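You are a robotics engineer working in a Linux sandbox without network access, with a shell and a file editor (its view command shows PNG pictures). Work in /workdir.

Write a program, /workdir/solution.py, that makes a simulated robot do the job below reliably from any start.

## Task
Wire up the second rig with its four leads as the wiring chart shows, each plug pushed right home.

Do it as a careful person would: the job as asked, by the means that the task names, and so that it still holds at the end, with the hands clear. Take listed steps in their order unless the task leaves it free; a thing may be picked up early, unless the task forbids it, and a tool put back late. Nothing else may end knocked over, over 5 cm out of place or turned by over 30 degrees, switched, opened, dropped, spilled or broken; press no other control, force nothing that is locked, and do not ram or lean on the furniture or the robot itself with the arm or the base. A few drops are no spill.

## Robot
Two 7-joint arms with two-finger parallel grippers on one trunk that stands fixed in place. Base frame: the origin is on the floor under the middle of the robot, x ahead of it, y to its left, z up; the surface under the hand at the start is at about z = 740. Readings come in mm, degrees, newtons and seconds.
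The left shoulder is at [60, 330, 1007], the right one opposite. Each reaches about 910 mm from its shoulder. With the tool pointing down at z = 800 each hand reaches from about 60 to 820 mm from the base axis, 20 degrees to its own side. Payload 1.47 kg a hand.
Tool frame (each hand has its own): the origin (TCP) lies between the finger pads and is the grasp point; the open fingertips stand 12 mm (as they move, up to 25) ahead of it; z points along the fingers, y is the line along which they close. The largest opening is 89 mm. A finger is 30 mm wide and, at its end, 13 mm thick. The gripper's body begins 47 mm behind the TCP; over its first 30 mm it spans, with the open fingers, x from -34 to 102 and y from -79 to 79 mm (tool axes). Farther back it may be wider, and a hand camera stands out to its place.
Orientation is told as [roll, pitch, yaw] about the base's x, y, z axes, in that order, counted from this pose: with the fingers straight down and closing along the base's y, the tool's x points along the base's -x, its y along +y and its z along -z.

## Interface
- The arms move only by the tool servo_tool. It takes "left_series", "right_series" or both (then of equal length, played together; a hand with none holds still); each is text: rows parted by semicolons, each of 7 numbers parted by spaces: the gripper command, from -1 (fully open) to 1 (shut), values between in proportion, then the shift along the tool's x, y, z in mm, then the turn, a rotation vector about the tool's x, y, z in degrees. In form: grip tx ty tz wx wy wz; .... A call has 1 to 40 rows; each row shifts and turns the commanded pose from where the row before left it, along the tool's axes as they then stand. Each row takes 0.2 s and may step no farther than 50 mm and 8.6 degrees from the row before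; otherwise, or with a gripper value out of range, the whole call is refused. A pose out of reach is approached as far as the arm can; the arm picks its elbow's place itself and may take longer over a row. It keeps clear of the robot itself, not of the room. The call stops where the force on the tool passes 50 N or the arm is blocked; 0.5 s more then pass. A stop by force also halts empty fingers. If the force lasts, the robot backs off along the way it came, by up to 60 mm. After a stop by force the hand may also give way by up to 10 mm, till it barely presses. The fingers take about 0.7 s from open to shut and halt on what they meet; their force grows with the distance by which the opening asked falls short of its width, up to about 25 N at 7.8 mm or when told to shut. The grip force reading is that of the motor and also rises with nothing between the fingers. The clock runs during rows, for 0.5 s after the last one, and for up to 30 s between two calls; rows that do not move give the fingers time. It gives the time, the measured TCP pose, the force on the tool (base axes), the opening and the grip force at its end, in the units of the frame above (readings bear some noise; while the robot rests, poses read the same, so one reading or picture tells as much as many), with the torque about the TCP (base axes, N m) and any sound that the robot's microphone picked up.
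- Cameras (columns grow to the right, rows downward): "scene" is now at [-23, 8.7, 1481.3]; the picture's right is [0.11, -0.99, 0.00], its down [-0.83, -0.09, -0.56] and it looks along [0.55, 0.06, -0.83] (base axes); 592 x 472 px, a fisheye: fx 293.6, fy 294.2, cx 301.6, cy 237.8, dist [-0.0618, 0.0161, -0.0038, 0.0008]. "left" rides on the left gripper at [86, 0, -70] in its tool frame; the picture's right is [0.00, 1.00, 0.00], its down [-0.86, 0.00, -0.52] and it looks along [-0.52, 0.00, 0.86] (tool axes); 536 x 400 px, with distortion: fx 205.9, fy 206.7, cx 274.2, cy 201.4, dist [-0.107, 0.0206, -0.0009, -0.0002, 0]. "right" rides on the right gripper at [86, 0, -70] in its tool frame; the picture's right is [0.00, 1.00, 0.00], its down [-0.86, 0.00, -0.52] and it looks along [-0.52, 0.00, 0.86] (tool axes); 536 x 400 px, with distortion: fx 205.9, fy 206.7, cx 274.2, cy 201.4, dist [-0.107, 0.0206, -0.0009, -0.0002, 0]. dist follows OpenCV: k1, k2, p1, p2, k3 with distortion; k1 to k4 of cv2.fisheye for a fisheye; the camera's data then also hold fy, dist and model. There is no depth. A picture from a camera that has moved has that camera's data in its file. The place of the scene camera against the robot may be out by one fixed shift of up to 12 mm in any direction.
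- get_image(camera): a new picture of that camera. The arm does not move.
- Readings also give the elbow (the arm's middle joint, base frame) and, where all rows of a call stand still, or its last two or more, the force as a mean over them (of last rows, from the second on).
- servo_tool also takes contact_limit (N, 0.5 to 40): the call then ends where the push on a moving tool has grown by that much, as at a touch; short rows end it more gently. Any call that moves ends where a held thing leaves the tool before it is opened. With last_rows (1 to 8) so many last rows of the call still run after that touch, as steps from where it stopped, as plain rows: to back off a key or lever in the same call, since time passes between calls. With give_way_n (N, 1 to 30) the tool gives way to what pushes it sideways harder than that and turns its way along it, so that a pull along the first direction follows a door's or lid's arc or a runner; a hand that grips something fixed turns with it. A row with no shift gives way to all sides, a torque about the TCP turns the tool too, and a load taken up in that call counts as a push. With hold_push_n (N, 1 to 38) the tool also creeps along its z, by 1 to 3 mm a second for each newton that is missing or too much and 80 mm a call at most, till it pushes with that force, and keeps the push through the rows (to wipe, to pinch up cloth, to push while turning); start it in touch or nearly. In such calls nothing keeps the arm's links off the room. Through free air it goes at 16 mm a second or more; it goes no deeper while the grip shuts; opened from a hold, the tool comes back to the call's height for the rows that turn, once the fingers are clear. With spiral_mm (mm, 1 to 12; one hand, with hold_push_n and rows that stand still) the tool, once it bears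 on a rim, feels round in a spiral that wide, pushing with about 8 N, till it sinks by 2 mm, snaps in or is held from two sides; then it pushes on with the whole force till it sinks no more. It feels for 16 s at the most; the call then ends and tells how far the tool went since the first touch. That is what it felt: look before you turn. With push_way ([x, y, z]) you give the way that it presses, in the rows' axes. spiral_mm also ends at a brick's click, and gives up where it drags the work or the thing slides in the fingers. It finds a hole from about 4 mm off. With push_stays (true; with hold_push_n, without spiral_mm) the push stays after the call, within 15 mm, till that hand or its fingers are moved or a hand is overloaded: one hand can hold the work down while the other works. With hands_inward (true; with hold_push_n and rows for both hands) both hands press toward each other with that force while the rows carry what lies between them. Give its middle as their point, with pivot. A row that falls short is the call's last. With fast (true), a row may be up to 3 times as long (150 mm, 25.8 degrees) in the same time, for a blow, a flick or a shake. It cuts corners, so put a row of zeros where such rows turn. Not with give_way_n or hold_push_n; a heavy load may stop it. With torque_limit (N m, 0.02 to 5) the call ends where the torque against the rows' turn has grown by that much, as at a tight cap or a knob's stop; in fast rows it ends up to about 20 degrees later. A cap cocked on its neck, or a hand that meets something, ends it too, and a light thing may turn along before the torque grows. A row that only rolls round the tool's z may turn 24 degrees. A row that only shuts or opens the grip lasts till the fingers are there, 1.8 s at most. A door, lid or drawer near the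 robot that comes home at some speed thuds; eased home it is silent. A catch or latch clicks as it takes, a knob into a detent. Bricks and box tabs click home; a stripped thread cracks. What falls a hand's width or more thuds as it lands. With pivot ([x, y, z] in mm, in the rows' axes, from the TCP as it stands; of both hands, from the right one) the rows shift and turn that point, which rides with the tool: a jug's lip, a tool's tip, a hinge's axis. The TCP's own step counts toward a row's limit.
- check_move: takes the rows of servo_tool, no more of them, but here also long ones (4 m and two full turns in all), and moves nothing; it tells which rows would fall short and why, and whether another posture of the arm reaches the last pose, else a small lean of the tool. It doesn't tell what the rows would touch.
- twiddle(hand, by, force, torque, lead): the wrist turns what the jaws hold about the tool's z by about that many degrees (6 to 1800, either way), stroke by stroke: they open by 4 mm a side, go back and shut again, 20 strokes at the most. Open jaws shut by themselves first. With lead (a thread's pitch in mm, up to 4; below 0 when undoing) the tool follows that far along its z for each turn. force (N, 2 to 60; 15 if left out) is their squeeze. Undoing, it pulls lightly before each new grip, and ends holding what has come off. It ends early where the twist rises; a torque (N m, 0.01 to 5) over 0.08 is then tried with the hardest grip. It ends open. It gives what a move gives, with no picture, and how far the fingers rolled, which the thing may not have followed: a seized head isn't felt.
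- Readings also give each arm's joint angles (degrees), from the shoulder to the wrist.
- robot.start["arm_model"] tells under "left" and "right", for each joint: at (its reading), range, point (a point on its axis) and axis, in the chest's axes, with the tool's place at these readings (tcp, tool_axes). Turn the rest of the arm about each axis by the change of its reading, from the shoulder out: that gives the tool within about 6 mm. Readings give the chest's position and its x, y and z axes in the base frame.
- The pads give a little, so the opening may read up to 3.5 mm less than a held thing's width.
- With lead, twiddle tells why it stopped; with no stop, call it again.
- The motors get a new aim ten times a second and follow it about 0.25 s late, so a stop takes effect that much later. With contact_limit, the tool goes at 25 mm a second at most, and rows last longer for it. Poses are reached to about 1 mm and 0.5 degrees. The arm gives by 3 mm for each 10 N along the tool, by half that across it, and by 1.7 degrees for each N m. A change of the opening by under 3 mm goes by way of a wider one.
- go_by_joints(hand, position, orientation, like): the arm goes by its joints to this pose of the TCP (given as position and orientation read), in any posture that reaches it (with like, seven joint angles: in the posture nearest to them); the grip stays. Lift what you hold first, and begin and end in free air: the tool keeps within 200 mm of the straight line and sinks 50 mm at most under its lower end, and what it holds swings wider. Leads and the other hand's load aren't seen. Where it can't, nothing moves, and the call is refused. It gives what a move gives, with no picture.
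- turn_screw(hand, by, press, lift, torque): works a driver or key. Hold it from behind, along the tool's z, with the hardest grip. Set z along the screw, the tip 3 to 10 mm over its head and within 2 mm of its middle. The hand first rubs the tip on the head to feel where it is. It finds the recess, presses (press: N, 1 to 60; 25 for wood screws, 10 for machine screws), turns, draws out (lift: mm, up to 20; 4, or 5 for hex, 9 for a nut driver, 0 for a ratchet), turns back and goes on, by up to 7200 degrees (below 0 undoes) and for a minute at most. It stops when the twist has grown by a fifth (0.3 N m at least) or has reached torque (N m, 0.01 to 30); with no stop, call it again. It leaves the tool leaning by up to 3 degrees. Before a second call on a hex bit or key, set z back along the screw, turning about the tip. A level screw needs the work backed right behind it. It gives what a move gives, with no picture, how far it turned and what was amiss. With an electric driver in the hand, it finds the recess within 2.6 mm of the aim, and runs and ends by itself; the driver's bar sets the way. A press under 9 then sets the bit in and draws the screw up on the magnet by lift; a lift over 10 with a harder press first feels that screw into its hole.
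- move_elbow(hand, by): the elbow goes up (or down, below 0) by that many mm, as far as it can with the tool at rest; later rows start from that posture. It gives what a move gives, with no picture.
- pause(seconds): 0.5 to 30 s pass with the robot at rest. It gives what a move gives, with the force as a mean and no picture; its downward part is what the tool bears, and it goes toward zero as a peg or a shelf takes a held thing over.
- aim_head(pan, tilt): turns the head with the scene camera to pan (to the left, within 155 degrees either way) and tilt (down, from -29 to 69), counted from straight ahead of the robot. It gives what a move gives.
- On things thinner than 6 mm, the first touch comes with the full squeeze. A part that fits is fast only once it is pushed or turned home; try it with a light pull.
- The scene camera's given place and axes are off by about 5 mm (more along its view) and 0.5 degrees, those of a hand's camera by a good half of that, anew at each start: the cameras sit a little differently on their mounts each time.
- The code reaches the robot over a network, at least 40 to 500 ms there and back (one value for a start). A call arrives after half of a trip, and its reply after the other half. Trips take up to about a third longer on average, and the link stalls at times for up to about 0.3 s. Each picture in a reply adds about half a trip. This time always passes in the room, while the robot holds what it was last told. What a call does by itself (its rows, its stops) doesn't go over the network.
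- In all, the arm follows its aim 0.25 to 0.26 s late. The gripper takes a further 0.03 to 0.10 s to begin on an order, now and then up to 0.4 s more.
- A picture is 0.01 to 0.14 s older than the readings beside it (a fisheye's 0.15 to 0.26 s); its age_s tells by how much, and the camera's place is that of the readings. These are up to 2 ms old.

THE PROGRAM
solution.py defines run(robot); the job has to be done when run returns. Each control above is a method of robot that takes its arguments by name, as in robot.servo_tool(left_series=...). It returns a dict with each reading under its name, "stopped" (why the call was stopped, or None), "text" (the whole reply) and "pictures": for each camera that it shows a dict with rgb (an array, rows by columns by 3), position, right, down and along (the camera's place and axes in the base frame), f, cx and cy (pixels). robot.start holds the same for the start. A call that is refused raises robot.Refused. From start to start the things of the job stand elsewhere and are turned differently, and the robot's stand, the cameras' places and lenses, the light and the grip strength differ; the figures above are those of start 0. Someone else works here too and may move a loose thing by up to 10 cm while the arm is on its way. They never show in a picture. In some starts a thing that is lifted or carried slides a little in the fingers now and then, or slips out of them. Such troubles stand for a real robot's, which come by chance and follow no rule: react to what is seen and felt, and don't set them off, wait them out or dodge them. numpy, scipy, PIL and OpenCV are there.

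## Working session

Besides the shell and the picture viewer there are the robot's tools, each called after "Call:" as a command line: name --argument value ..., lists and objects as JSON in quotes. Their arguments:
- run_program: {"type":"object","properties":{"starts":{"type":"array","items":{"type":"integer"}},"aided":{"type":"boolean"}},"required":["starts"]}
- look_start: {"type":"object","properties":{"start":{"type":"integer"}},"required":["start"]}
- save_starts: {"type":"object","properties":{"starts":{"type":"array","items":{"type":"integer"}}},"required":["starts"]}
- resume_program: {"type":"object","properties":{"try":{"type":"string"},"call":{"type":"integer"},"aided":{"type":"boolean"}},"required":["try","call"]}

Start 0 reads:
clock: 0.0
left_position: [407.8, 218.9, 1074.3]
left_orientation: [0.0, 0.0, 0.0]
left_contact_force: [-0.3, -1.2, 0.3]
left_wrist_torque: [0.0, -0.04, 0.04]
left_gripper_width: 88.6
left_grip_force: 0.1
left_joint angles: [36.9, -23.0, -15.4, 121.0, -6.0, 81.3, -156.4]
left_elbow: [12.7, 385.0, 1296.6]
right_position: [373.8, -116.2, 1083.0]
right_orientation: [0.0, 0.0, 0.0]
right_contact_force: [0.2, 0.1, -0.8]
right_wrist_torque: [0.01, -0.01, 0.0]
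right_gripper_width: 88.4
right_grip_force: 0.0
right_joint angles: [61.2, -20.9, -21.9, 117.0, -7.7, 82.5, -138.4]
right_elbow: [47.2, -389.2, 1297.0]
chest position: [-0.1, 0.0, 1007.2]
chest axes: [[1.0, 0.0004, 0.0], [-0.0004, 1.0, 0.0], [0.0, 0.0, 1.0]]
head pan, tilt: [6.3, 56.2]
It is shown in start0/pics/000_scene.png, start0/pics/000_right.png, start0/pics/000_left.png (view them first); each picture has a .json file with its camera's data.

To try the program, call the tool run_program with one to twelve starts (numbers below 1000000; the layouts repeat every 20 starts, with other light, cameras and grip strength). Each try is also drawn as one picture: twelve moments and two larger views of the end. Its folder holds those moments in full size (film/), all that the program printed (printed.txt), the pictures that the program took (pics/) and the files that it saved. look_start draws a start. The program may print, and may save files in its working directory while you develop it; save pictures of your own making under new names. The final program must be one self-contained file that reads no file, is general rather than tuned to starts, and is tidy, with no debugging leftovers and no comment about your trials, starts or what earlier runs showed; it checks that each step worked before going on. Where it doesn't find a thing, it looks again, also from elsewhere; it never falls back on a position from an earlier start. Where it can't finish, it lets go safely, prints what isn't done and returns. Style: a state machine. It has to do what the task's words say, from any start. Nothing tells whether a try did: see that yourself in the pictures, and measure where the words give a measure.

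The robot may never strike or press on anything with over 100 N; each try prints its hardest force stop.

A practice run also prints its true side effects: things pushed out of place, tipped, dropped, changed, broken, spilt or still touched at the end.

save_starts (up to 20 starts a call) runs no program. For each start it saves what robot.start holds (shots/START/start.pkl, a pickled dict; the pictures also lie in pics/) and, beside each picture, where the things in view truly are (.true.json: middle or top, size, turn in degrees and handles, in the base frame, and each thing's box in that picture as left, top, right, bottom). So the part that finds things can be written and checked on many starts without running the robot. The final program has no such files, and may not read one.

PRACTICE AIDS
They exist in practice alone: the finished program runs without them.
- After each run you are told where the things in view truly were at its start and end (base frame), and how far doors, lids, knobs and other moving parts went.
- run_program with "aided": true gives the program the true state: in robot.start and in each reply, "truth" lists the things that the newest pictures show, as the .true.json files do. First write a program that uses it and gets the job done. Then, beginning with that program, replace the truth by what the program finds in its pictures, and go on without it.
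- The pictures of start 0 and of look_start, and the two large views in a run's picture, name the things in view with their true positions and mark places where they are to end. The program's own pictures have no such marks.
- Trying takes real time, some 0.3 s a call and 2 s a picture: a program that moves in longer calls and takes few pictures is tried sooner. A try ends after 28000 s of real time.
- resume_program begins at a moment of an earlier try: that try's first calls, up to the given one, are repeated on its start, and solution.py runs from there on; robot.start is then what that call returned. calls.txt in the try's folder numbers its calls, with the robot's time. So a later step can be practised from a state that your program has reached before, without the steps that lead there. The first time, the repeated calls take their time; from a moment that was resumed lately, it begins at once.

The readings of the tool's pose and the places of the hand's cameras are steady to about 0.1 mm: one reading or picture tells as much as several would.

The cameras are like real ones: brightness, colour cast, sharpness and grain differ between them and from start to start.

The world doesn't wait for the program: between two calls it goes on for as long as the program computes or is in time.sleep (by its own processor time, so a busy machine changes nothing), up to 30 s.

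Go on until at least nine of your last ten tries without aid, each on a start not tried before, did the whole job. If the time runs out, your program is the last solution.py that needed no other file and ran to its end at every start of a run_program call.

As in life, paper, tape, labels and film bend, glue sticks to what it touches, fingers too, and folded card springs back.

```bash
cd /workdir; ls -laR . | head -50; cat start0/pics/*.json; nproc; free -g; python3 -c "import cv2, scipy, numpy; print(cv2.__version__, scipy.__version__, numpy.__version__)"
```

```text
.:
total 16
drwxr-xr-x  4 agent agent 4096 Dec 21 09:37 .
drwxr-xr-x 22 root  root  4096 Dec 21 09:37 ..
drwxr-xr-x  2 agent agent 4096 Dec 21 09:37 pics
drwxr-xr-x  3 agent agent 4096 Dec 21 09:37 start0

./pics:
total 8
drwxr-xr-x 2 agent agent 4096 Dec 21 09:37 .
drwxr-xr-x 4 agent agent 4096 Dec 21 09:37 ..

./start0:
total 12
drwxr-xr-x 3 agent agent 4096 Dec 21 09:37 .
drwxr-xr-x 4 agent agent 4096 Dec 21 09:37 ..
drwxr-xr-x 2 agent agent 4096 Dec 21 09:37 pics

./start0/pics:
total 984
drwxr-xr-x 2 agent agent   4096 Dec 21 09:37 .
drwxr-xr-x 3 agent agent   4096 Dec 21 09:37 ..
-rw-r--r-- 1 agent agent    272 Jan  1  1970 000_left.json
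-rw-r--r-- 1 agent agent 293391 Jan  1  1970 000_left.png
-rw-r--r-- 1 agent agent    271 Jan  1  1970 000_right.json
-rw-r--r-- 1 agent agent 297597 Jan  1  1970 000_right.png
-rw-r--r-- 1 agent agent    270 Jan  1  1970 000_scene.json
-rw-r--r-- 1 agent agent 390404 Jan  1  1970 000_scene.png
{"position": [321.9, 218.9, 1144.4], "right": [-0.0017, 1.0, 0.0002], "down": [0.8563, 0.0013, 0.5164], "along": [0.5164, 0.0011, -0.8563], "f": 205.9, "cx": 274.2, "cy": 201.4, "fy": 206.7, "dist": [-0.107, 0.0206, -0.0009, -0.0002, 0], "model": "radial", "age_s": 0.028}{"position": [287.0, -116.4, 1153.1], "right": [-0.0018, 1.0, 0.0002], "down": [0.8563, 0.0014, 0.5165], "along": [0.5165, 0.001, -0.8563], "f": 205.9, "cx": 274.2, "cy": 201.4, "fy": 206.7, "dist": [-0.107, 0.0206, -0.0009, -0.0002, 0], "model": "radial", "age_s": 0.02}{"position": [-23.0, 8.7, 1481.3], "right": [0.111, -0.9938, 0.0], "down": [-0.8255, -0.0922, -0.5568], "along": [0.5533, 0.0618, -0.8307], "f": 293.6, "cx": 301.6, "cy": 237.8, "fy": 294.2, "dist": [-0.0618, 0.0161, -0.0038, 0.0008], "model": "fisheye", "age_s": 0.214}2
               total        used        free      shared  buff/cache   available
Mem:               3           0           3           0           0           3
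Swap:              0           0           0
4.12.0 1.16.1 2.3.5
```

View /workdir/start0/pics/000_scene.png

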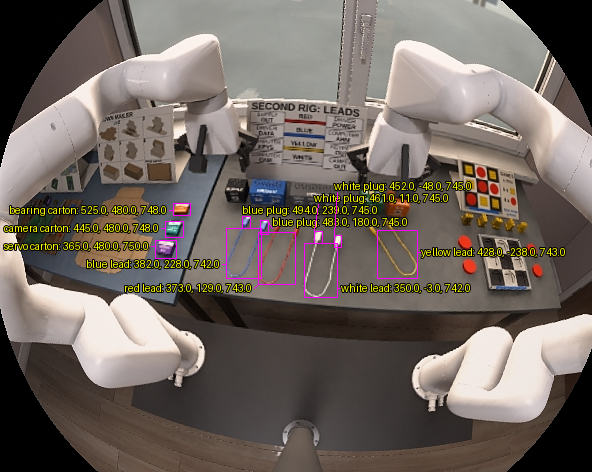

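View /workdir/start0/pics/000_right.png

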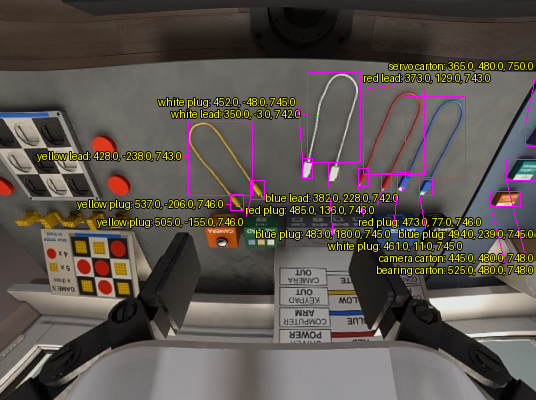

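View /workdir/start0/pics/000_left.png

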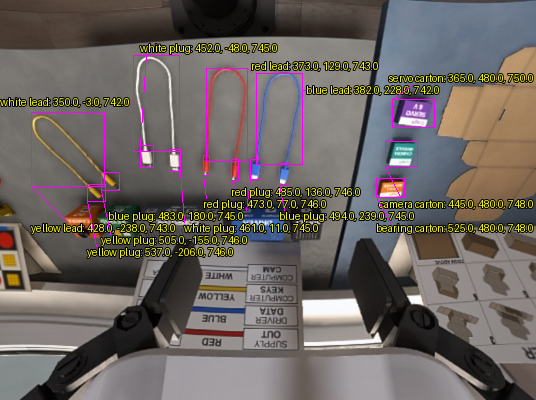

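Call:
save_starts --starts '[0,1,2,3,4,5,6,7,8,9,10,11,12,13,14,15,16,17,18,19]'

```text
shots/0: start.pkl, pics/000_scene.true.json, pics/000_right.true.json, pics/000_left.true.json
shots/1: start.pkl, pics/000_scene.true.json, pics/000_right.true.json, pics/000_left.true.json
shots/2: start.pkl, pics/000_scene.true.json, pics/000_right.true.json, pics/000_left.true.json
shots/3: start.pkl, pics/000_scene.true.json, pics/000_right.true.json, pics/000_left.true.json
shots/4: start.pkl, pics/000_scene.true.json, pics/000_right.true.json, pics/000_left.true.json
shots/5: start.pkl, pics/000_scene.true.json, pics/000_right.true.json, pics/000_left.true.json
shots/6: start.pkl, pics/000_scene.true.json, pics/000_right.true.json, pics/000_left.true.json
shots/7: start.pkl, pics/000_scene.true.json, pics/000_right.true.json, pics/000_left.true.json
shots/8: start.pkl, pics/000_scene.true.json, pics/000_right.true.json, pics/000_left.true.json
shots/9: start.pkl, pics/000_scene.true.json, pics/000_right.true.json, pics/000_left.true.json
shots/10: start.pkl, pics/000_scene.true.json, pics/000_right.true.json, pics/000_left.true.json
shots/11: start.pkl, pics/000_scene.true.json, pics/000_right.true.json, pics/000_left.true.json
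shots/12: start.pkl, pics/000_scene.true.json, pics/000_right.true.json, pics/000_left.true.json
shots/13: start.pkl, pics/000_scene.true.json, pics/000_right.true.json, pics/000_left.true.json
shots/14: start.pkl, pics/000_scene.true.json, pics/000_right.true.json, pics/000_left.true.json
shots/15: start.pkl, pics/000_scene.true.json, pics/000_right.true.json, pics/000_left.true.json
shots/16: start.pkl, pics/000_scene.true.json, pics/000_right.true.json, pics/000_left.true.json
shots/17: start.pkl, pics/000_scene.true.json, pics/000_right.true.json, pics/000_left.true.json
shots/18: start.pkl, pics/000_scene.true.json, pics/000_right.true.json, pics/000_left.true.json
shots/19: start.pkl, pics/000_scene.true.json, pics/000_right.true.json, pics/000_left.true.json
```

```bash
cd /workdir; ls -R shots | head -40; ls pics | head; pip list 2>/dev/null | head -60
```

```text
shots:
0
1
10
11
12
13
14
15
16
17
18
19
2
3
4
5
6
7
8
9

shots/0:
pics
start.pkl

shots/0/pics:
000_left.json
000_left.png
000_left.true.json
000_right.json
000_right.png
000_right.true.json
000_scene.json
000_scene.png
000_scene.true.json

shots/1:
pics
start.pkl
```

```bash
cd /workdir; cat shots/0/pics/000_scene.true.json; echo; python3 -c "
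import pickle
s=pickle.load(open('shots/0/start.pkl','rb'))
for k,v in s.items():
    if k=='pictures':
        for c,p in v.items(): print(c,{a:(b if a!='rgb' else b.shape) for a,b in p.items()})
    else: print(k,repr(v))
"
```

```text
{"time_s": 0.0, "things": [{"name": "red lead", "centre": [373.0, 129.0, 743.0], "corners": [[304.0, 122.0, 742.0], [451.0, 82.0, 746.0], [464.0, 140.0, 746.0], [314.0, 162.0, 742.0]], "top_z": 746.0, "box": [258, 232, 295, 284]}, {"name": "red plug", "centre": [485.0, 136.0, 746.0], "size": [12.0, 12.0, 46.0], "yaw": -102.0, "tilt": 90, "foot_top_z": [740.0, 752.0]}, {"name": "red plug", "centre": [473.0, 77.0, 746.0], "size": [12.0, 12.0, 46.0], "yaw": -102.0, "tilt": 90, "foot_top_z": [740.0, 752.0]}, {"name": "blue lead", "centre": [382.0, 228.0, 742.0], "corners": [[313.0, 219.0, 742.0], [462.0, 184.0, 745.0], [472.0, 243.0, 745.0], [319.0, 257.0, 742.0]], "top_z": 745.0, "box": [226, 228, 261, 278]}, {"name": "blue plug", "centre": [494.0, 239.0, 745.0], "size": [17.0, 10.0, 45.0], "yaw": -100.0, "tilt": 90, "foot_top_z": [740.0, 750.0], "box": [242, 216, 250, 228]}, {"name": "blue plug", "centre": [483.0, 180.0, 745.0], "size": [17.0, 10.0, 45.0], "yaw": -100.0, "tilt": 90, "foot_top_z": [740.0, 750.0], "box": [260, 220, 268, 234]}, {"name": "yellow lead", "centre": [428.0, -238.0, 743.0], "corners": [[361.0, -251.0, 742.0], [387.0, -289.0, 742.0], [517.0, -218.0, 746.0], [485.0, -167.0, 746.0]], "top_z": 746.0, "box": [377, 230, 417, 278]}, {"name": "yellow plug", "centre": [505.0, -155.0, 746.0], "size": [12.0, 12.0, 50.0], "yaw": -58.0, "tilt": 90, "foot_top_z": [740.0, 752.0]}, {"name": "yellow plug", "centre": [537.0, -206.0, 746.0], "size": [12.0, 12.0, 50.0], "yaw": -58.0, "tilt": 90, "foot_top_z": [740.0, 752.0]}, {"name":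 "white lead", "centre": [350.0, -3.0, 742.0], "corners": [[279.0, -10.0, 742.0], [431.0, -45.0, 745.0], [439.0, 15.0, 745.0], [291.0, 30.0, 742.0]], "top_z": 745.0, "box": [304, 243, 337, 297]}, {"name": "white plug", "centre": [461.0, 11.0, 745.0], "size": [17.0, 10.0, 45.0], "yaw": -98.0, "tilt": 90, "foot_top_z": [740.0, 750.0], "box": [314, 231, 322, 243]}, {"name": "white plug", "centre": [452.0, -48.0, 745.0], "size": [17.0, 10.0, 45.0], "yaw": -98.0, "tilt": 90, "foot_top_z": [740.0, 750.0], "box": [334, 235, 341, 247]}, {"name": "servo carton", "centre": [365.0, 480.0, 750.0], "size": [56.0, 42.0, 21.0], "yaw": -93.0, "tilt": 0, "foot_top_z": [740.0, 761.0], "box": [155, 240, 176, 258]}, {"name": "camera carton", "centre": [445.0, 480.0, 748.0], "size": [46.0, 46.0, 16.0], "yaw": -90.0, "tilt": 0, "foot_top_z": [740.0, 756.0], "box": [165, 221, 183, 237]}, {"name": "bearing carton", "centre": [525.0, 480.0, 748.0], "size": [50.0, 36.0, 16.0], "yaw": -86.0, "tilt": 0, "foot_top_z": [740.0, 756.0], "box": [173, 203, 190, 215]}]}
stopped None
text 'clock: 0.0\nleft_position: [407.8, 218.9, 1074.3]\nleft_orientation: [0.0, 0.0, 0.0]\nleft_contact_force: [-0.3, -1.2, 0.3]\nleft_wrist_torque: [0.0, -0.04, 0.04]\nleft_gripper_width: 88.6\nleft_grip_force: 0.1\nleft_joint angles: [36.9, -23.0, -15.4, 121.0, -6.0, 81.3, -156.4]\nleft_elbow: [12.7, 385.0, 1296.6]\nright_position: [373.8, -116.2, 1083.0]\nright_orientation: [0.0, 0.0, 0.0]\nright_contact_force: [0.2, 0.1, -0.8]\nright_wrist_torque: [0.01, -0.01, 0.0]\nright_gripper_width: 88.4\nright_grip_force: 0.0\nright_joint angles: [61.2, -20.9, -21.9, 117.0, -7.7, 82.5, -138.4]\nright_elbow: [47.2, -389.2, 1297.0]\nchest position: [-0.1, 0.0, 1007.2]\nchest axes: [[1.0, 0.0004, 0.0], [-0.0004, 1.0, 0.0], [0.0, 0.0, 1.0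]]\nhead pan, tilt: [6.3, 56.2]'
clock 0.0
left_position [407.8, 218.9, 1074.3]
left_orientation [0.0, 0.0, 0.0]
left_contact_force [-0.3, -1.2, 0.3]
left_wrist_torque [0.0, -0.04, 0.04]
left_gripper_width 88.6
left_grip_force 0.1
left_joint angles [36.9, -23.0, -15.4, 121.0, -6.0, 81.3, -156.4]
left_elbow [12.7, 385.0, 1296.6]
right_position [373.8, -116.2, 1083.0]
right_orientation [0.0, 0.0, 0.0]
right_contact_force [0.2, 0.1, -0.8]
right_wrist_torque [0.01, -0.01, 0.0]
right_gripper_width 88.4
right_grip_force 0.0
right_joint angles [61.2, -20.9, -21.9, 117.0, -7.7, 82.5, -138.4]
right_elbow [47.2, -389.2, 1297.0]
chest position [-0.1, 0.0, 1007.2]
chest axes [[1.0, 0.0004, 0.0], [-0.0004, 1.0, 0.0], [0.0, 0.0, 1.0]]
head pan, tilt [6.3, 56.2]
scene {'position': array([ -23. ,    8.7, 1481.3]), 'right': array([ 0.111 , -0.9938,  0.    ]), 'down': array([-0.8255, -0.0922, -0.5568]), 'along': array([ 0.5533,  0.0618, -0.8307]), 'f': 293.6, 'cx': 301.6, 'cy': 237.8, 'fy': 294.2, 'dist': array([-0.0618,  0.0161, -0.0038,  0.0008]), 'model': 'fisheye', 'age_s': 0.214, 'rgb': (472, 592, 3)}
right {'position': array([ 287. , -116.4, 1153.1]), 'right': array([-1.8e-03,  1.0e+00,  2.0e-04]), 'down': array([0.8563, 0.0014, 0.5165]), 'along': array([ 0.5165,  0.001 , -0.8563]), 'f': 205.9, 'cx': 274.2, 'cy': 201.4, 'fy': 206.7, 'dist': array([-0.107 ,  0.0206, -0.0009, -0.0002,  0.    ]), 'model': 'radial', 'age_s': 0.02, 'rgb': (400, 536, 3)}
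left {'position': array([ 321.9,  218.9, 1144.4]), 'right': array([-1.7e-03,  1.0e+00,  2.0e-04]), 'down': array([0.8563, 0.0013, 0.5164]), 'along': array([ 0.5164,  0.0011, -0.8563]), 'f': 205.9, 'cx': 274.2, 'cy': 201.4, 'fy': 206.7, 'dist': array([-0.107 ,  0.0206, -0.0009, -0.0002,  0.    ]), 'model': 'radial', 'age_s': 0.028, 'rgb': (400, 536, 3)}
arm_model {'left': {'at': [36.91, -23.02, -15.4, 121.01, -6.03, 81.32, -156.38], 'range': [[-175.0, 175.0], [-116.0, 118.0], [-175.0, 175.0], [-3.0, 181.0], [-175.0, 175.0], [-95.0, 178.0], [-175.0, 175.0]], 'point': [[60.0, 330.0, 0.0], [60.0, 330.0, 0.0], [-31.6, 398.8, 269.7], [14.0, 382.0, 289.5], [338.2, 249.3, 314.0], [338.2, 249.3, 314.0], [407.8, 218.8, 217.0]], 'axis': [[0.0, 0.0, -1.0], [0.6005, 0.7996, 0.0], [0.3127, -0.2349, -0.9203], [0.3836, 0.9177, -0.1039], [-0.9059, 0.3957, 0.1509], [0.4003, 0.9164, -0.0001], [0.0, 0.0001, 1.0]], 'slides': [False, False, False, False, False, False, False], 'tcp': [407.8, 218.8, 67.2], 'tool_axes': [[-1.0, -0.0004, 0.0], [-0.0004, 1.0, -0.0001], [0.0, -0.0001, -1.0]]}, 'right': {'at': [61.18, -20.88, -21.91, 117.02, -7.71, 82.53, -138.42], 'range': [[-175.0, 175.0], [-116.0, 118.0], [-175.0, 175.0], [-3.0, 181.0], [-175.0, 175.0], [-95.0, 178.0], [-175.0, 175.0]], 'point': [[60.0, -330.0, 0.0], [60.0, -330.0, 0.0], [9.7, -421.5, 273.8], [48.8, -391.0, 291.1], [317.1, -166.7, 322.8], [317.1, -166.7, 322.8], [373.9, -116.3, 225.8]], 'axis': [[0.0, 0.0, 1.0], [-0.8762, 0.482, 0.0], [-0.1718, -0.3122, 0.9344], [-0.6449, 0.7526, 0.1329], [0.7415, 0.6583, -0.1299], [-0.6639, 0.7478, 0.0], [0.0001, 0.0001, -1.0]], 'slides': [False, False, False, False, False, False, False], 'tcp': [373.9, -116.3, 76.0], 'tool_axes': [[-1.0, -0.0004, -0.0001], [-0.0004, 1.0, 0.0001], [0.0001, 0.0001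, -1.0]]}}
```

```bash
cd /workdir; mkdir -p v; python3 -c "
import cv2,numpy as np
for g in range(2):
  ims=[]
  for i in range(10*g,10*g+10):
    im=cv2.imread(f'shots/{i}/pics/000_scene.png')[70:320,130:480]
    im=cv2.resize(im,None,fx=1.6,fy=1.6,interpolation=cv2.INTER_CUBIC)
    cv2.putText(im,str(i),(5,25),0,1,(0,255,255),2)
    ims.append(im)
  ims+= [ims[0]*0]*2
  cv2.imwrite(f'v/m{g}.png',np.vstack([np.hstack(ims[k*3:k*3+3]) for k in range(4)]))
im=cv2.imread('shots/0/pics/000_scene.png')[90:310,200:440]
cv2.imwrite('v/a.png',cv2.resize(im,None,fx=5,fy=5,interpolation=cv2.INTER_CUBIC))
"
```

```text
(no output)
```

View /workdir/v/a.png

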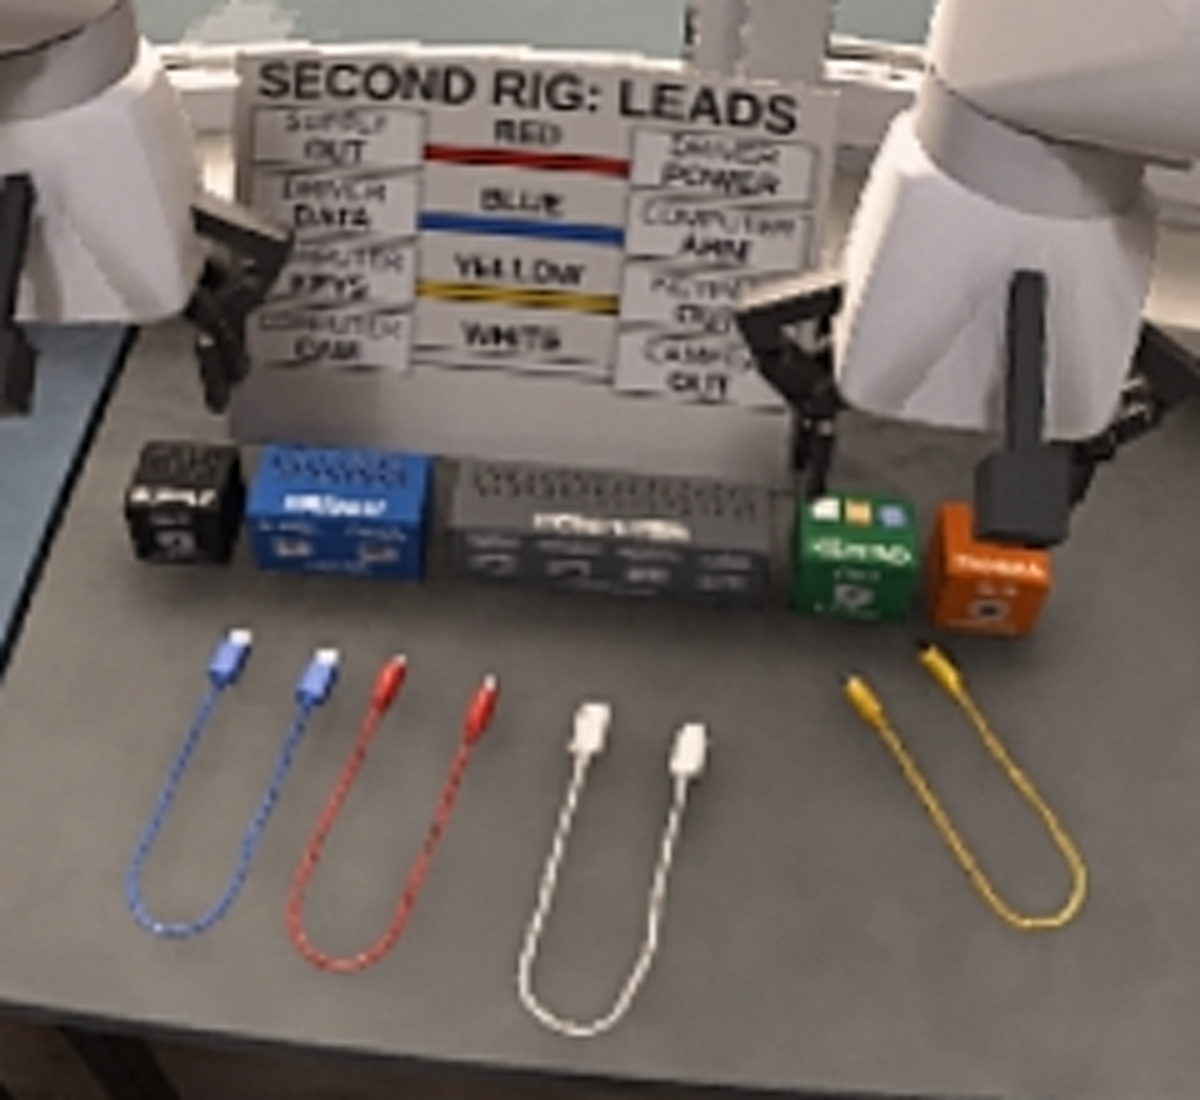

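View /workdir/v/m0.png

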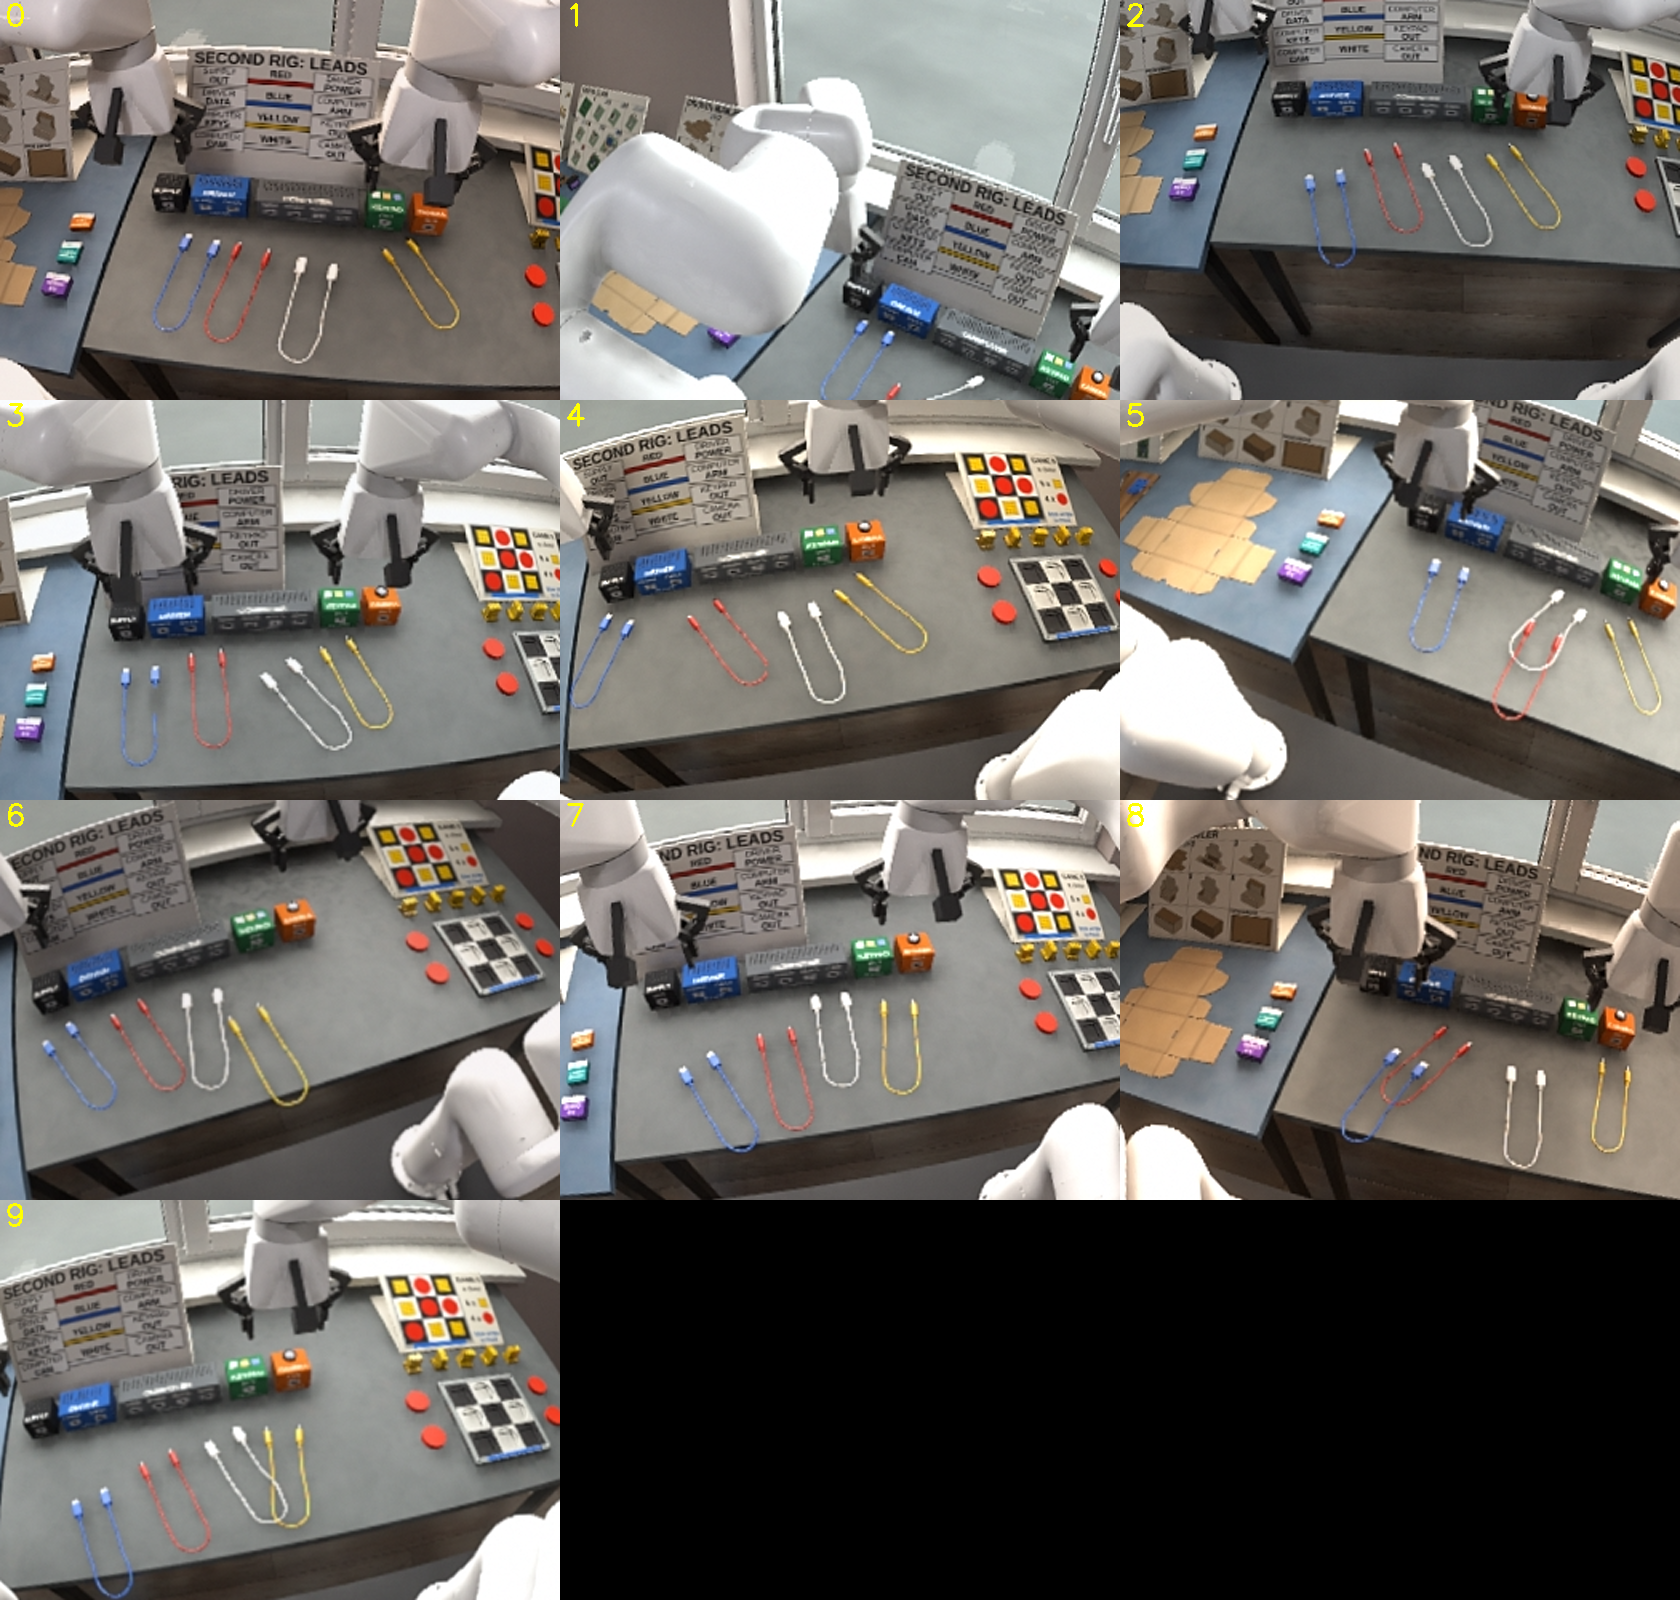

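View /workdir/v/m1.png

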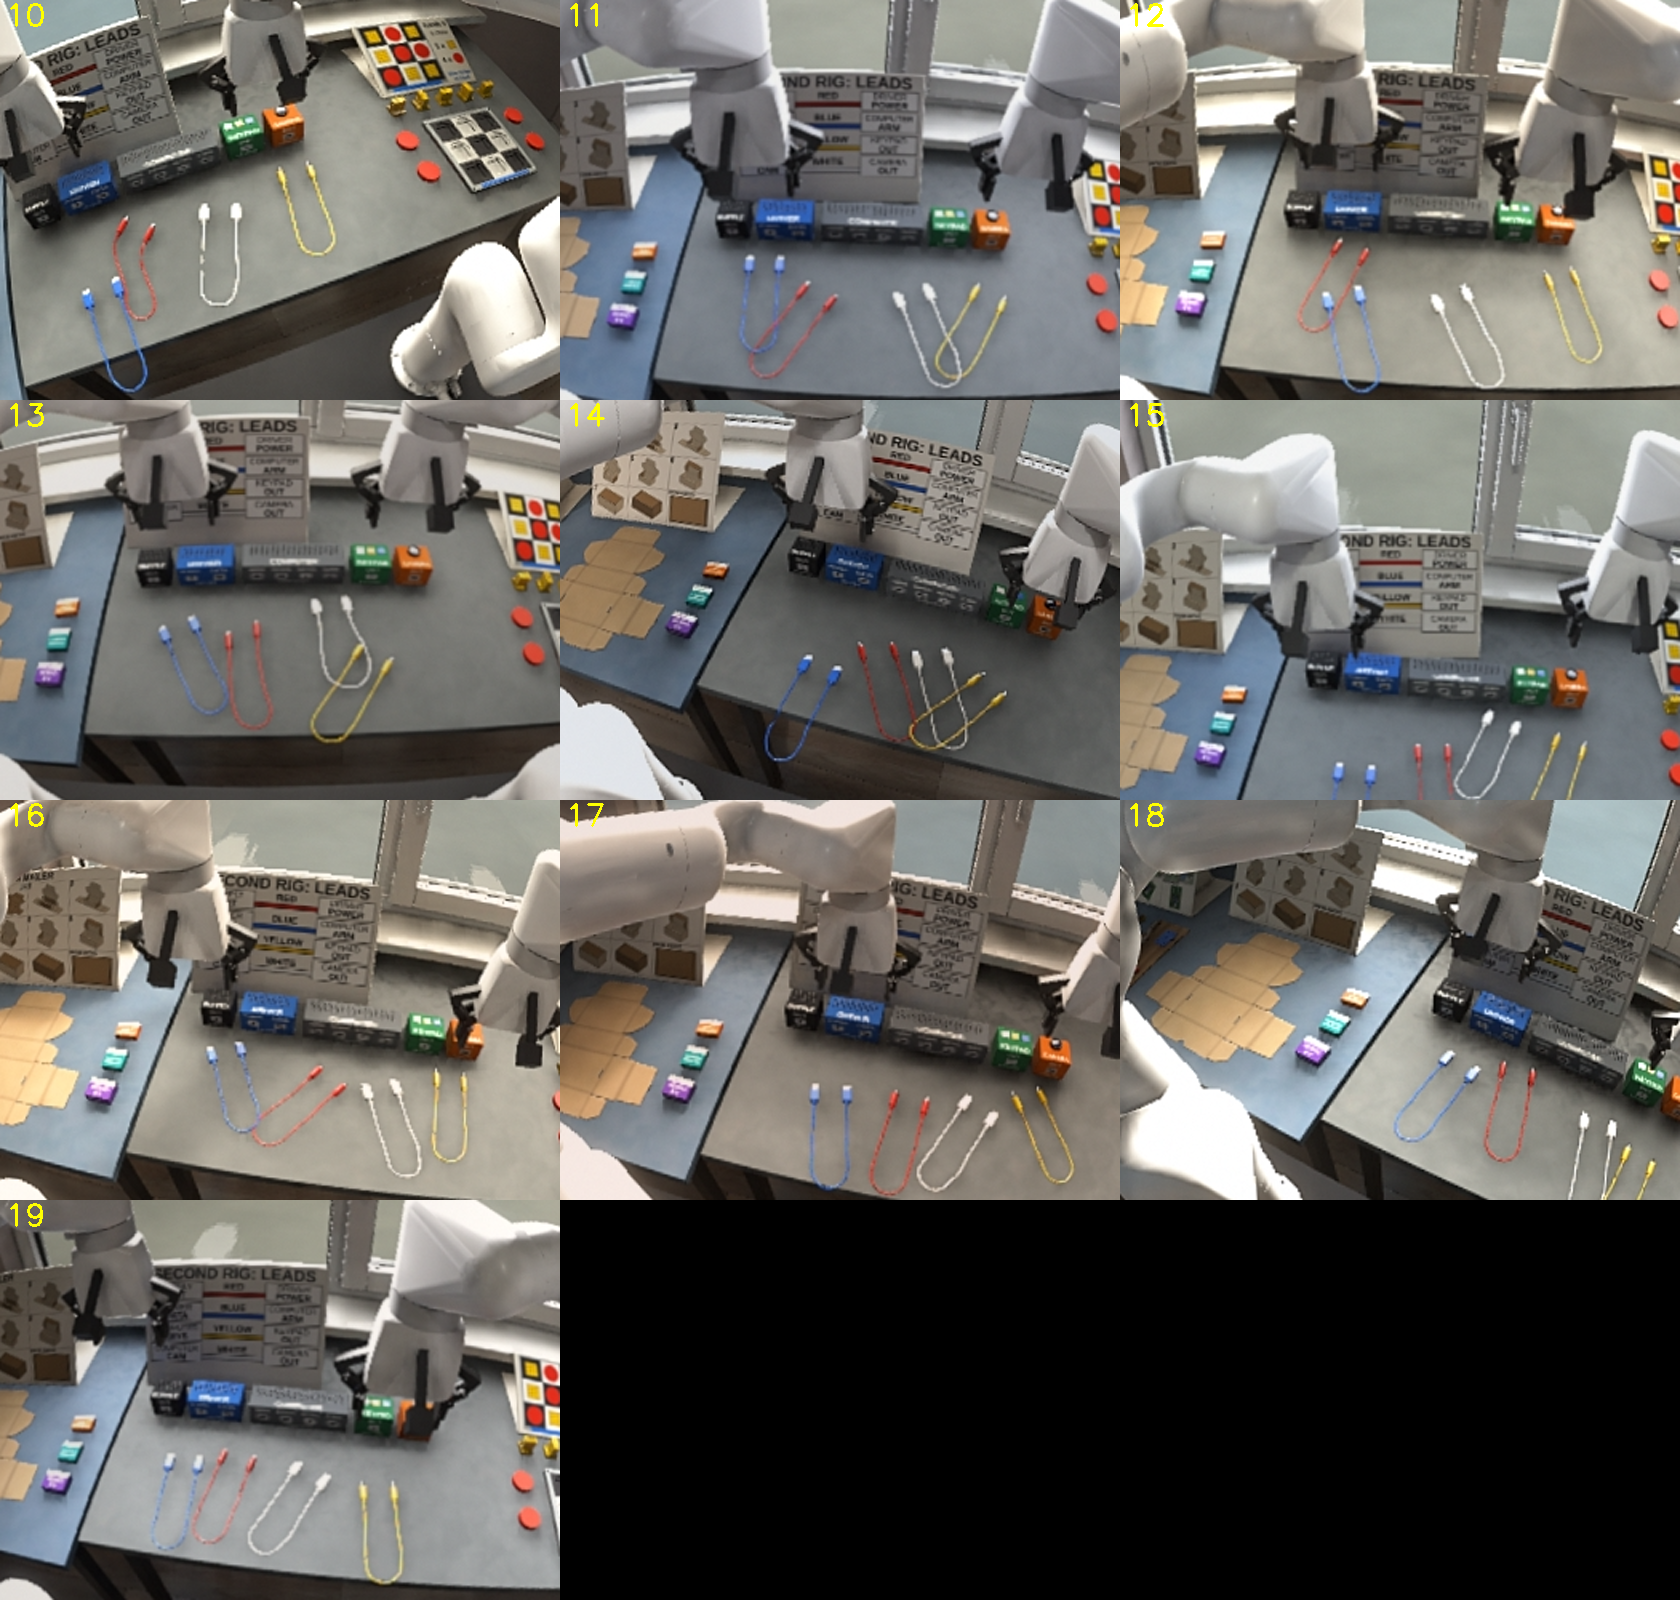

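```bash
cd /workdir; python3 -c "
import json,pickle
for i in range(20):
    T={}
    for c in ['scene','left','right']:
        for t in json.load(open(f'shots/{i}/pics/000_{c}.true.json'))['things']:
            T[(t['name'],tuple(t['centre']))]=t
    s=pickle.load(open(f'shots/{i}/start.pkl','rb'))
    print(i,s['left_position'],s['left_orientation'],s['right_position'],s['right_orientation'],s['head pan, tilt'],s['chest position'],s['chest axes'][0])
    print('   ',' | '.join(f\"{t['name'][0]} {t['centre']} {t['yaw']} {t['tilt']}\".replace('.0','') for t in T.values() if 'plug' in t['name']))
    print('   ',sorted(set(t['name'] for t in T.values() if 'plug' not in t['name'] and 'lead' not in t['name'])), [t['centre'] for t in T.values() if t['name']=='servo carton'])
"
```

```text
0 [407.8, 218.9, 1074.3] [0.0, 0.0, 0.0] [373.8, -116.2, 1083.0] [0.0, 0.0, 0.0] [6.3, 56.2] [-0.1, 0.0, 1007.2] [1.0, 0.0004, 0.0]
    r [485, 136, 746] -102 90 | r [473, 77, 746] -102 90 | b [494, 239, 745] -100 90 | b [483, 180, 745] -100 90 | y [505, -155, 746] -58 90 | y [537, -206, 746] -58 90 | w [461, 11, 745] -98 90 | w [452, -48, 745] -98 90
    ['bearing carton', 'camera carton', 'servo carton'] [[365.0, 480.0, 750.0]]
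1 [430.6, 315.9, 1009.4] [0.0, 0.0, 0.0] [446.2, -122.0, 1020.9] [0.0, 0.0, 0.0] [31.3, 44.1] [0.2, -0.0, 1006.9] [1.0, 0.0, 0.0]
    r [427, 175, 746] -96 90 | r [421, 116, 746] -96 90 | b [530, 302, 745] -88 90 | b [532, 242, 745] -88 90 | y [477, -78, 746] -114 90 | y [453, -133, 746] -114 90 | w [523, 46, 745] -125 90 | w [489, -3, 745] -125 90
    ['bearing carton', 'camera carton', 'servo carton', 'wiring chart'] [[365.0, 530.0, 750.0]]
2 [569.7, 314.7, 1025.7] [0.0, 0.0, 0.1] [436.9, -152.9, 1026.4] [0.0, 0.0, 0.1] [3.6, 64.5] [-0.1, 0.0, 1007.1] [1.0, 0.0004, 0.0]
    r [552, 101, 746] -71 90 | r [572, 44, 746] -71 90 | b [483, 208, 745] -74 90 | b [500, 151, 745] -74 90 | y [563, -144, 746] -60 90 | y [593, -196, 746] -60 90 | w [523, -17, 745] -65 90 | w [549, -72, 745] -65 90
    ['bearing carton', 'camera carton', 'servo carton', 'wiring chart'] [[465.0, 480.0, 750.0]]
3 [377.7, 103.4, 1088.6] [0.0, 0.0, 0.0] [425.9, -181.9, 1043.9] [0.0, -0.1, 0.0] [-4.4, 55.5] [0.0, -0.1, 1006.9] [1.0, 0.0004, 0.0]
    r [502, 103, 746] -86 90 | r [507, 44, 746] -86 90 | b [475, 235, 745] -88 90 | b [478, 175, 745] -88 90 | y [501, -157, 746] -71 90 | y [521, -214, 746] -71 90 | w [446, -45, 745] -58 90 | w [478, -96, 745] -58 90
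    [] []
4 [384.2, 257.8, 1080.0] [0.0, 0.0, 0.0] [448.7, -113.3, 1054.7] [0.0, 0.0, 0.0] [-10.3, 62.0] [-0.1, -0.2, 1006.8] [1.0, 0.0004, 0.0]
    r [476, 171, 746] -60 90 | r [506, 119, 746] -60 90 | b [517, 370, 745] -116 90 | b [490, 316, 745] -116 90 | y [486, -118, 746] -55 90 | y [520, -167, 746] -55 90 | w [447, -4, 745] -79 90 | w [459, -63, 745] -79 90
    ['camera carton', 'servo carton', 'thick disc', 'wiring chart'] [[365.0, 530.0, 750.0]]
5 [432.3, 165.3, 1023.1] [0.0, 0.0, 0.0] [417.2, -200.8, 1049.9] [0.0, -0.1, 0.0] [22.5, 63.8] [0.1, 0.1, 1007.0] [1.0, 0.0004, 0.0]
    r [469, -33, 746] -99 90 | r [460, -92, 746] -99 90 | b [530, 179, 745] -86 90 | b [534, 119, 745] -86 90 | y [533, -192, 746] -57 90 | y [566, -242, 746] -57 90 | w [564, -70, 745] -115 90 | w [539, -124, 745] -115 90
    ['bearing carton', 'camera carton', 'servo carton', 'wiring chart'] [[415.0, 430.0, 750.0]]
6 [425.2, 183.0, 1074.2] [0.0, 0.0, 0.0] [442.1, -245.7, 1073.6] [0.0, 0.0, 0.0] [-17.9, 63.7] [0.0, 0.0, 1006.8] [1.0, 0.0004, 0.0]
    r [489, 112, 746] -73 90 | r [507, 55, 746] -73 90 | b [482, 259, 745] -65 90 | b [507, 205, 745] -65 90 | y [406, -100, 746] -80 90 | y [417, -159, 746] -80 90 | w [486, -30, 745] -99 90 | w [477, -89, 745] -99 90
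    ['bearing carton', 'camera carton', 'servo carton', 'wiring chart'] [[365.0, 430.0, 750.0]]
7 [364.3, 143.6, 1087.6] [0.0, 0.0, 0.0] [418.0, -198.3, 1062.5] [0.0, 0.0, 0.0] [-9.7, 60.4] [0.2, 0.0, 1007.0] [1.0, 0.0004, 0.0]
    r [445, 46, 746] -84 90 | r [451, -14, 746] -84 90 | b [397, 191, 745] -65 90 | b [422, 137, 745] -65 90 | y [486, -198, 746] -101 90 | y [475, -257, 746] -101 90 | w [517, -69, 745] -92 90 | w [515, -129, 745] -92 90
    ['servo carton'] [[365.0, 430.0, 750.0]]
8 [363.5, 145.5, 1082.0] [0.0, 0.0, 0.0] [426.3, -180.5, 1049.1] [0.0, -0.1, 0.0] [15.2, 56.0] [-0.0, 0.1, 1007.1] [1.0, 0.0004, 0.0]
    r [552, 81, 746] -119 90 | r [522, 29, 746] -119 90 | b [468, 160, 745] -108 90 | b [452, 102, 745] -111 90 | y [556, -261, 746] -95 90 | y [551, -321, 746] -95 90 | w [487, -71, 745] -86 90 | w [492, -131, 745] -86 90
    ['servo carton'] [[415.0, 430.0, 750.0]]
9 [475.1, 344.9, 1006.3] [0.0, -0.1, 0.0] [443.3, -132.9, 1048.1] [0.0, 0.0, 0.1] [-12.1, 60.0] [-0.0, -0.0, 1006.9] [1.0, 0.0004, 0.0]
    r [439, 124, 746] -74 90 | r [455, 66, 746] -74 90 | b [384, 260, 745] -77 90 | b [398, 202, 745] -77 90 | y [466, -113, 746] -93 90 | y [458, -172, 746] -100 90 | w [458, -6, 745] -71 90 | w [480, -62, 745] -74 90
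    ['bearing carton', 'camera carton', 'servo carton', 'wiring chart'] [[365.0, 530.0, 750.0]]
10 [444.1, 130.2, 1033.0] [0.0, 0.0, 0.0] [423.1, -186.8, 1033.0] [0.0, 0.0, 0.1] [-20.6, 62.9] [-0.1, 0.0, 1006.9] [1.0, 0.0004, 0.0]
    r [497, 83, 746] -128 90 | r [460, 36, 746] -128 90 | b [369, 177, 745] -87 90 | b [372, 118, 745] -87 90 | y [491, -240, 746] -98 90 | y [483, -299, 746] -98 90 | w [461, -73, 745] -109 90 | w [442, -130, 745] -109 90
    ['bearing carton', 'camera carton', 'servo carton', 'wiring chart'] [[365.0, 430.0, 750.0]]
11 [372.5, 121.0, 1098.6] [0.0, 0.0, 0.0] [407.0, -220.2, 1073.0] [0.0, 0.0, 0.0] [3.2, 54.2] [-0.1, -0.1, 1007.0] [1.0, 0.0004, 0.0]
    r [450, 86, 746] -117 90 | r [426, 34, 746] -120 90 | b [502, 196, 745] -87 90 | b [506, 136, 745] -89 90 | y [462, -241, 746] -120 90 | y [433, -293, 746] -118 90 | w [435, -95, 745] -70 90 | w [455, -151, 745] -72 90
    [] []
12 [448.8, 112.7, 1054.5] [0.0, 0.0, 0.0] [362.2, -148.8, 1095.6] [0.0, 0.0, 0.0] [4.4, 54.6] [-0.1, -0.1, 1007.2] [1.0, 0.0004, 0.0]
    r [524, 160, 746] -108 90 | r [505, 103, 746] -108 90 | b [398, 158, 745] -72 90 | b [416, 101, 745] -72 90 | y [476, -263, 746] -76 90 | y [490, -322, 746] -76 90 | w [408, -44, 745] -66 90 | w [433, -99, 745] -66 90
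    ['bearing carton', 'camera carton', 'servo carton', 'wiring chart'] [[365.0, 430.0, 750.0]]
13 [444.1, 130.0, 1053.0] [0.0, 0.0, 0.0] [427.2, -178.3, 1065.4] [0.0, -0.1, 0.0] [-0.8, 61.6] [0.3, 0.1, 1006.9] [1.0, 0.0004, 0.0]
    r [434, 83, 746] -85 90 | r [457, 31, 746] -88 90 | b [449, 205, 745] -65 90 | b [472, 149, 745] -67 90 | y [410, -154, 746] -124 90 | y [377, -204, 746] -124 90 | w [508, -83, 745] -84 90 | w [514, -143, 745] -84 90
    ['bearing carton', 'camera carton', 'servo carton', 'wiring chart'] [[365.0, 430.0, 750.0]]
14 [432.2, 165.5, 1072.4] [0.0, 0.0, 0.0] [438.7, -146.9, 1015.4] [0.0, 0.0, 0.0] [17.3, 57.9] [-0.1, -0.0, 1007.0] [1.0, 0.0004, 0.0]
    r [460, 114, 746] -63 90 | r [482, 56, 746] -61 90 | b [402, 208, 745] -97 90 | b [395, 149, 745] -97 90 | y [469, -108, 746] -129 90 | y [439, -158, 746] -126 90 | w [474, 9, 745] -67 90 | w [499, -46, 745] -65 90
    ['thick disc'] []
15 [433.4, 162.5, 1064.2] [0.0, 0.0, 0.0] [442.3, -218.5, 1105.6] [0.0, 0.0, 0.0] [6.1, 47.1] [-0.0, -0.0, 1007.2] [1.0, 0.0004, 0.0]
    r [478, 25, 746] -81 90 | r [484, -32, 746] -86 90 | b [418, 167, 745] -89 90 | b [419, 107, 745] -89 90 | y [528, -250, 746] -112 90 | y [505, -306, 746] -112 90 | w [573, -109, 745] -113 90 | w [551, -165, 745] -112 90
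    ['bearing carton', 'camera carton', 'servo carton', 'wiring chart'] [[415.0, 430.0, 750.0]]
16 [421.0, 192.2, 1074.5] [0.0, 0.0, 0.0] [408.0, -218.9, 1039.1] [0.0, 0.0, 0.0] [9.5, 52.9] [0.0, 0.0, 1007.0] [1.0, 0.0004, 0.0]
    r [532, 21, 746] -123 90 | r [498, -27, 746] -128 90 | b [540, 231, 745] -64 90 | b [563, 176, 745] -67 90 | y [559, -225, 746] -93 90 | y [556, -285, 746] -93 90 | w [500, -83, 745] -71 90 | w [520, -139, 745] -71 90
    ['bearing carton', 'camera carton', 'servo carton', 'thick disc'] [[415.0, 430.0, 750.0]]
17 [450.1, 107.5, 1018.7] [0.0, 0.0, 0.0] [410.9, -213.1, 1051.8] [0.0, 0.0, 0.0] [13.5, 54.7] [-0.1, 0.0, 1007.1] [1.0, 0.0004, 0.0]
    r [444, 25, 746] -95 90 | r [439, -35, 746] -95 90 | b [420, 170, 745] -78 90 | b [433, 112, 745] -78 90 | y [491, -216, 746] -64 90 | y [517, -270, 746] -64 90 | w [463, -108, 745] -114 90 | w [439, -163, 745] -114 90
    ['bearing carton', 'camera carton', 'servo carton', 'wiring chart'] [[365.0, 430.0, 750.0]]
18 [441.2, 139.6, 1059.4] [0.0, 0.0, 0.0] [429.0, -174.0, 1019.6] [0.0, 0.0, 0.0] [28.2, 55.9] [-0.0, 0.0, 1007.0] [1.0, 0.0004, 0.0]
    r [501, 87, 746] -79 90 | r [512, 29, 746] -79 90 | b [473, 196, 745] -99 90 | b [464, 136, 745] -99 90 | y [442, -198, 746] -97 90 | y [435, -258, 746] -97 90 | w [467, -98, 745] -81 90 | w [476, -158, 745] -81 90
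    ['bearing carton', 'camera carton', 'servo carton', 'wiring chart'] [[365.0, 430.0, 750.0]]
19 [452.5, 284.1, 1105.9] [0.0, -0.1, 0.1] [383.7, -78.0, 1070.6] [0.0, 0.0, 0.0] [7.7, 54.0] [0.2, 0.1, 1007.0] [1.0, 0.0004, 0.0]
    r [524, 197, 746] -99 90 | r [514, 138, 746] -99 90 | b [497, 301, 745] -88 90 | b [498, 241, 745] -88 90 | y [477, -80, 746] -85 90 | y [483, -140, 746] -85 90 | w [512, 53, 745] -114 90 | w [487, -2, 745] -114 90
    ['camera carton', 'servo carton'] [[415.0, 530.0, 750.0]]
```

Call:
look_start --start 5

```text
clock: 0.0
left_position: [432.3, 165.3, 1023.1]
left_orientation: [0.0, 0.0, 0.0]
left_contact_force: [0.1, 0.5, 0.1]
left_wrist_torque: [-0.04, -0.01, -0.01]
left_gripper_width: 89.0
left_grip_force: 0.1
left_joint angles: [39.5, -14.1, -14.0, 122.0, -3.6, 71.8, -153.0]
left_elbow: [50.8, 354.0, 1304.0]
right_position: [417.2, -200.8, 1049.9]
right_orientation: [0.0, -0.1, 0.0]
right_contact_force: [0.2, 0.4, -0.3]
right_wrist_torque: [0.01, 0.0, -0.01]
right_gripper_width: 88.9
right_grip_force: 0.0
right_joint angles: [80.7, -31.9, -47.4, 121.7, -23.2, 81.8, -138.5]
right_elbow: [78.4, -458.6, 1276.3]
chest position: [0.1, 0.1, 1007.0]
chest axes: [[1.0, 0.0004, 0.0], [-0.0004, 1.0, 0.0], [0.0, 0.0, 1.0]]
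head pan, tilt: [22.5, 63.8]
pictures: runs/002_start5/pics/000_scene.png, runs/002_start5/pics/000_right.png, runs/002_start5/pics/000_left.png
```

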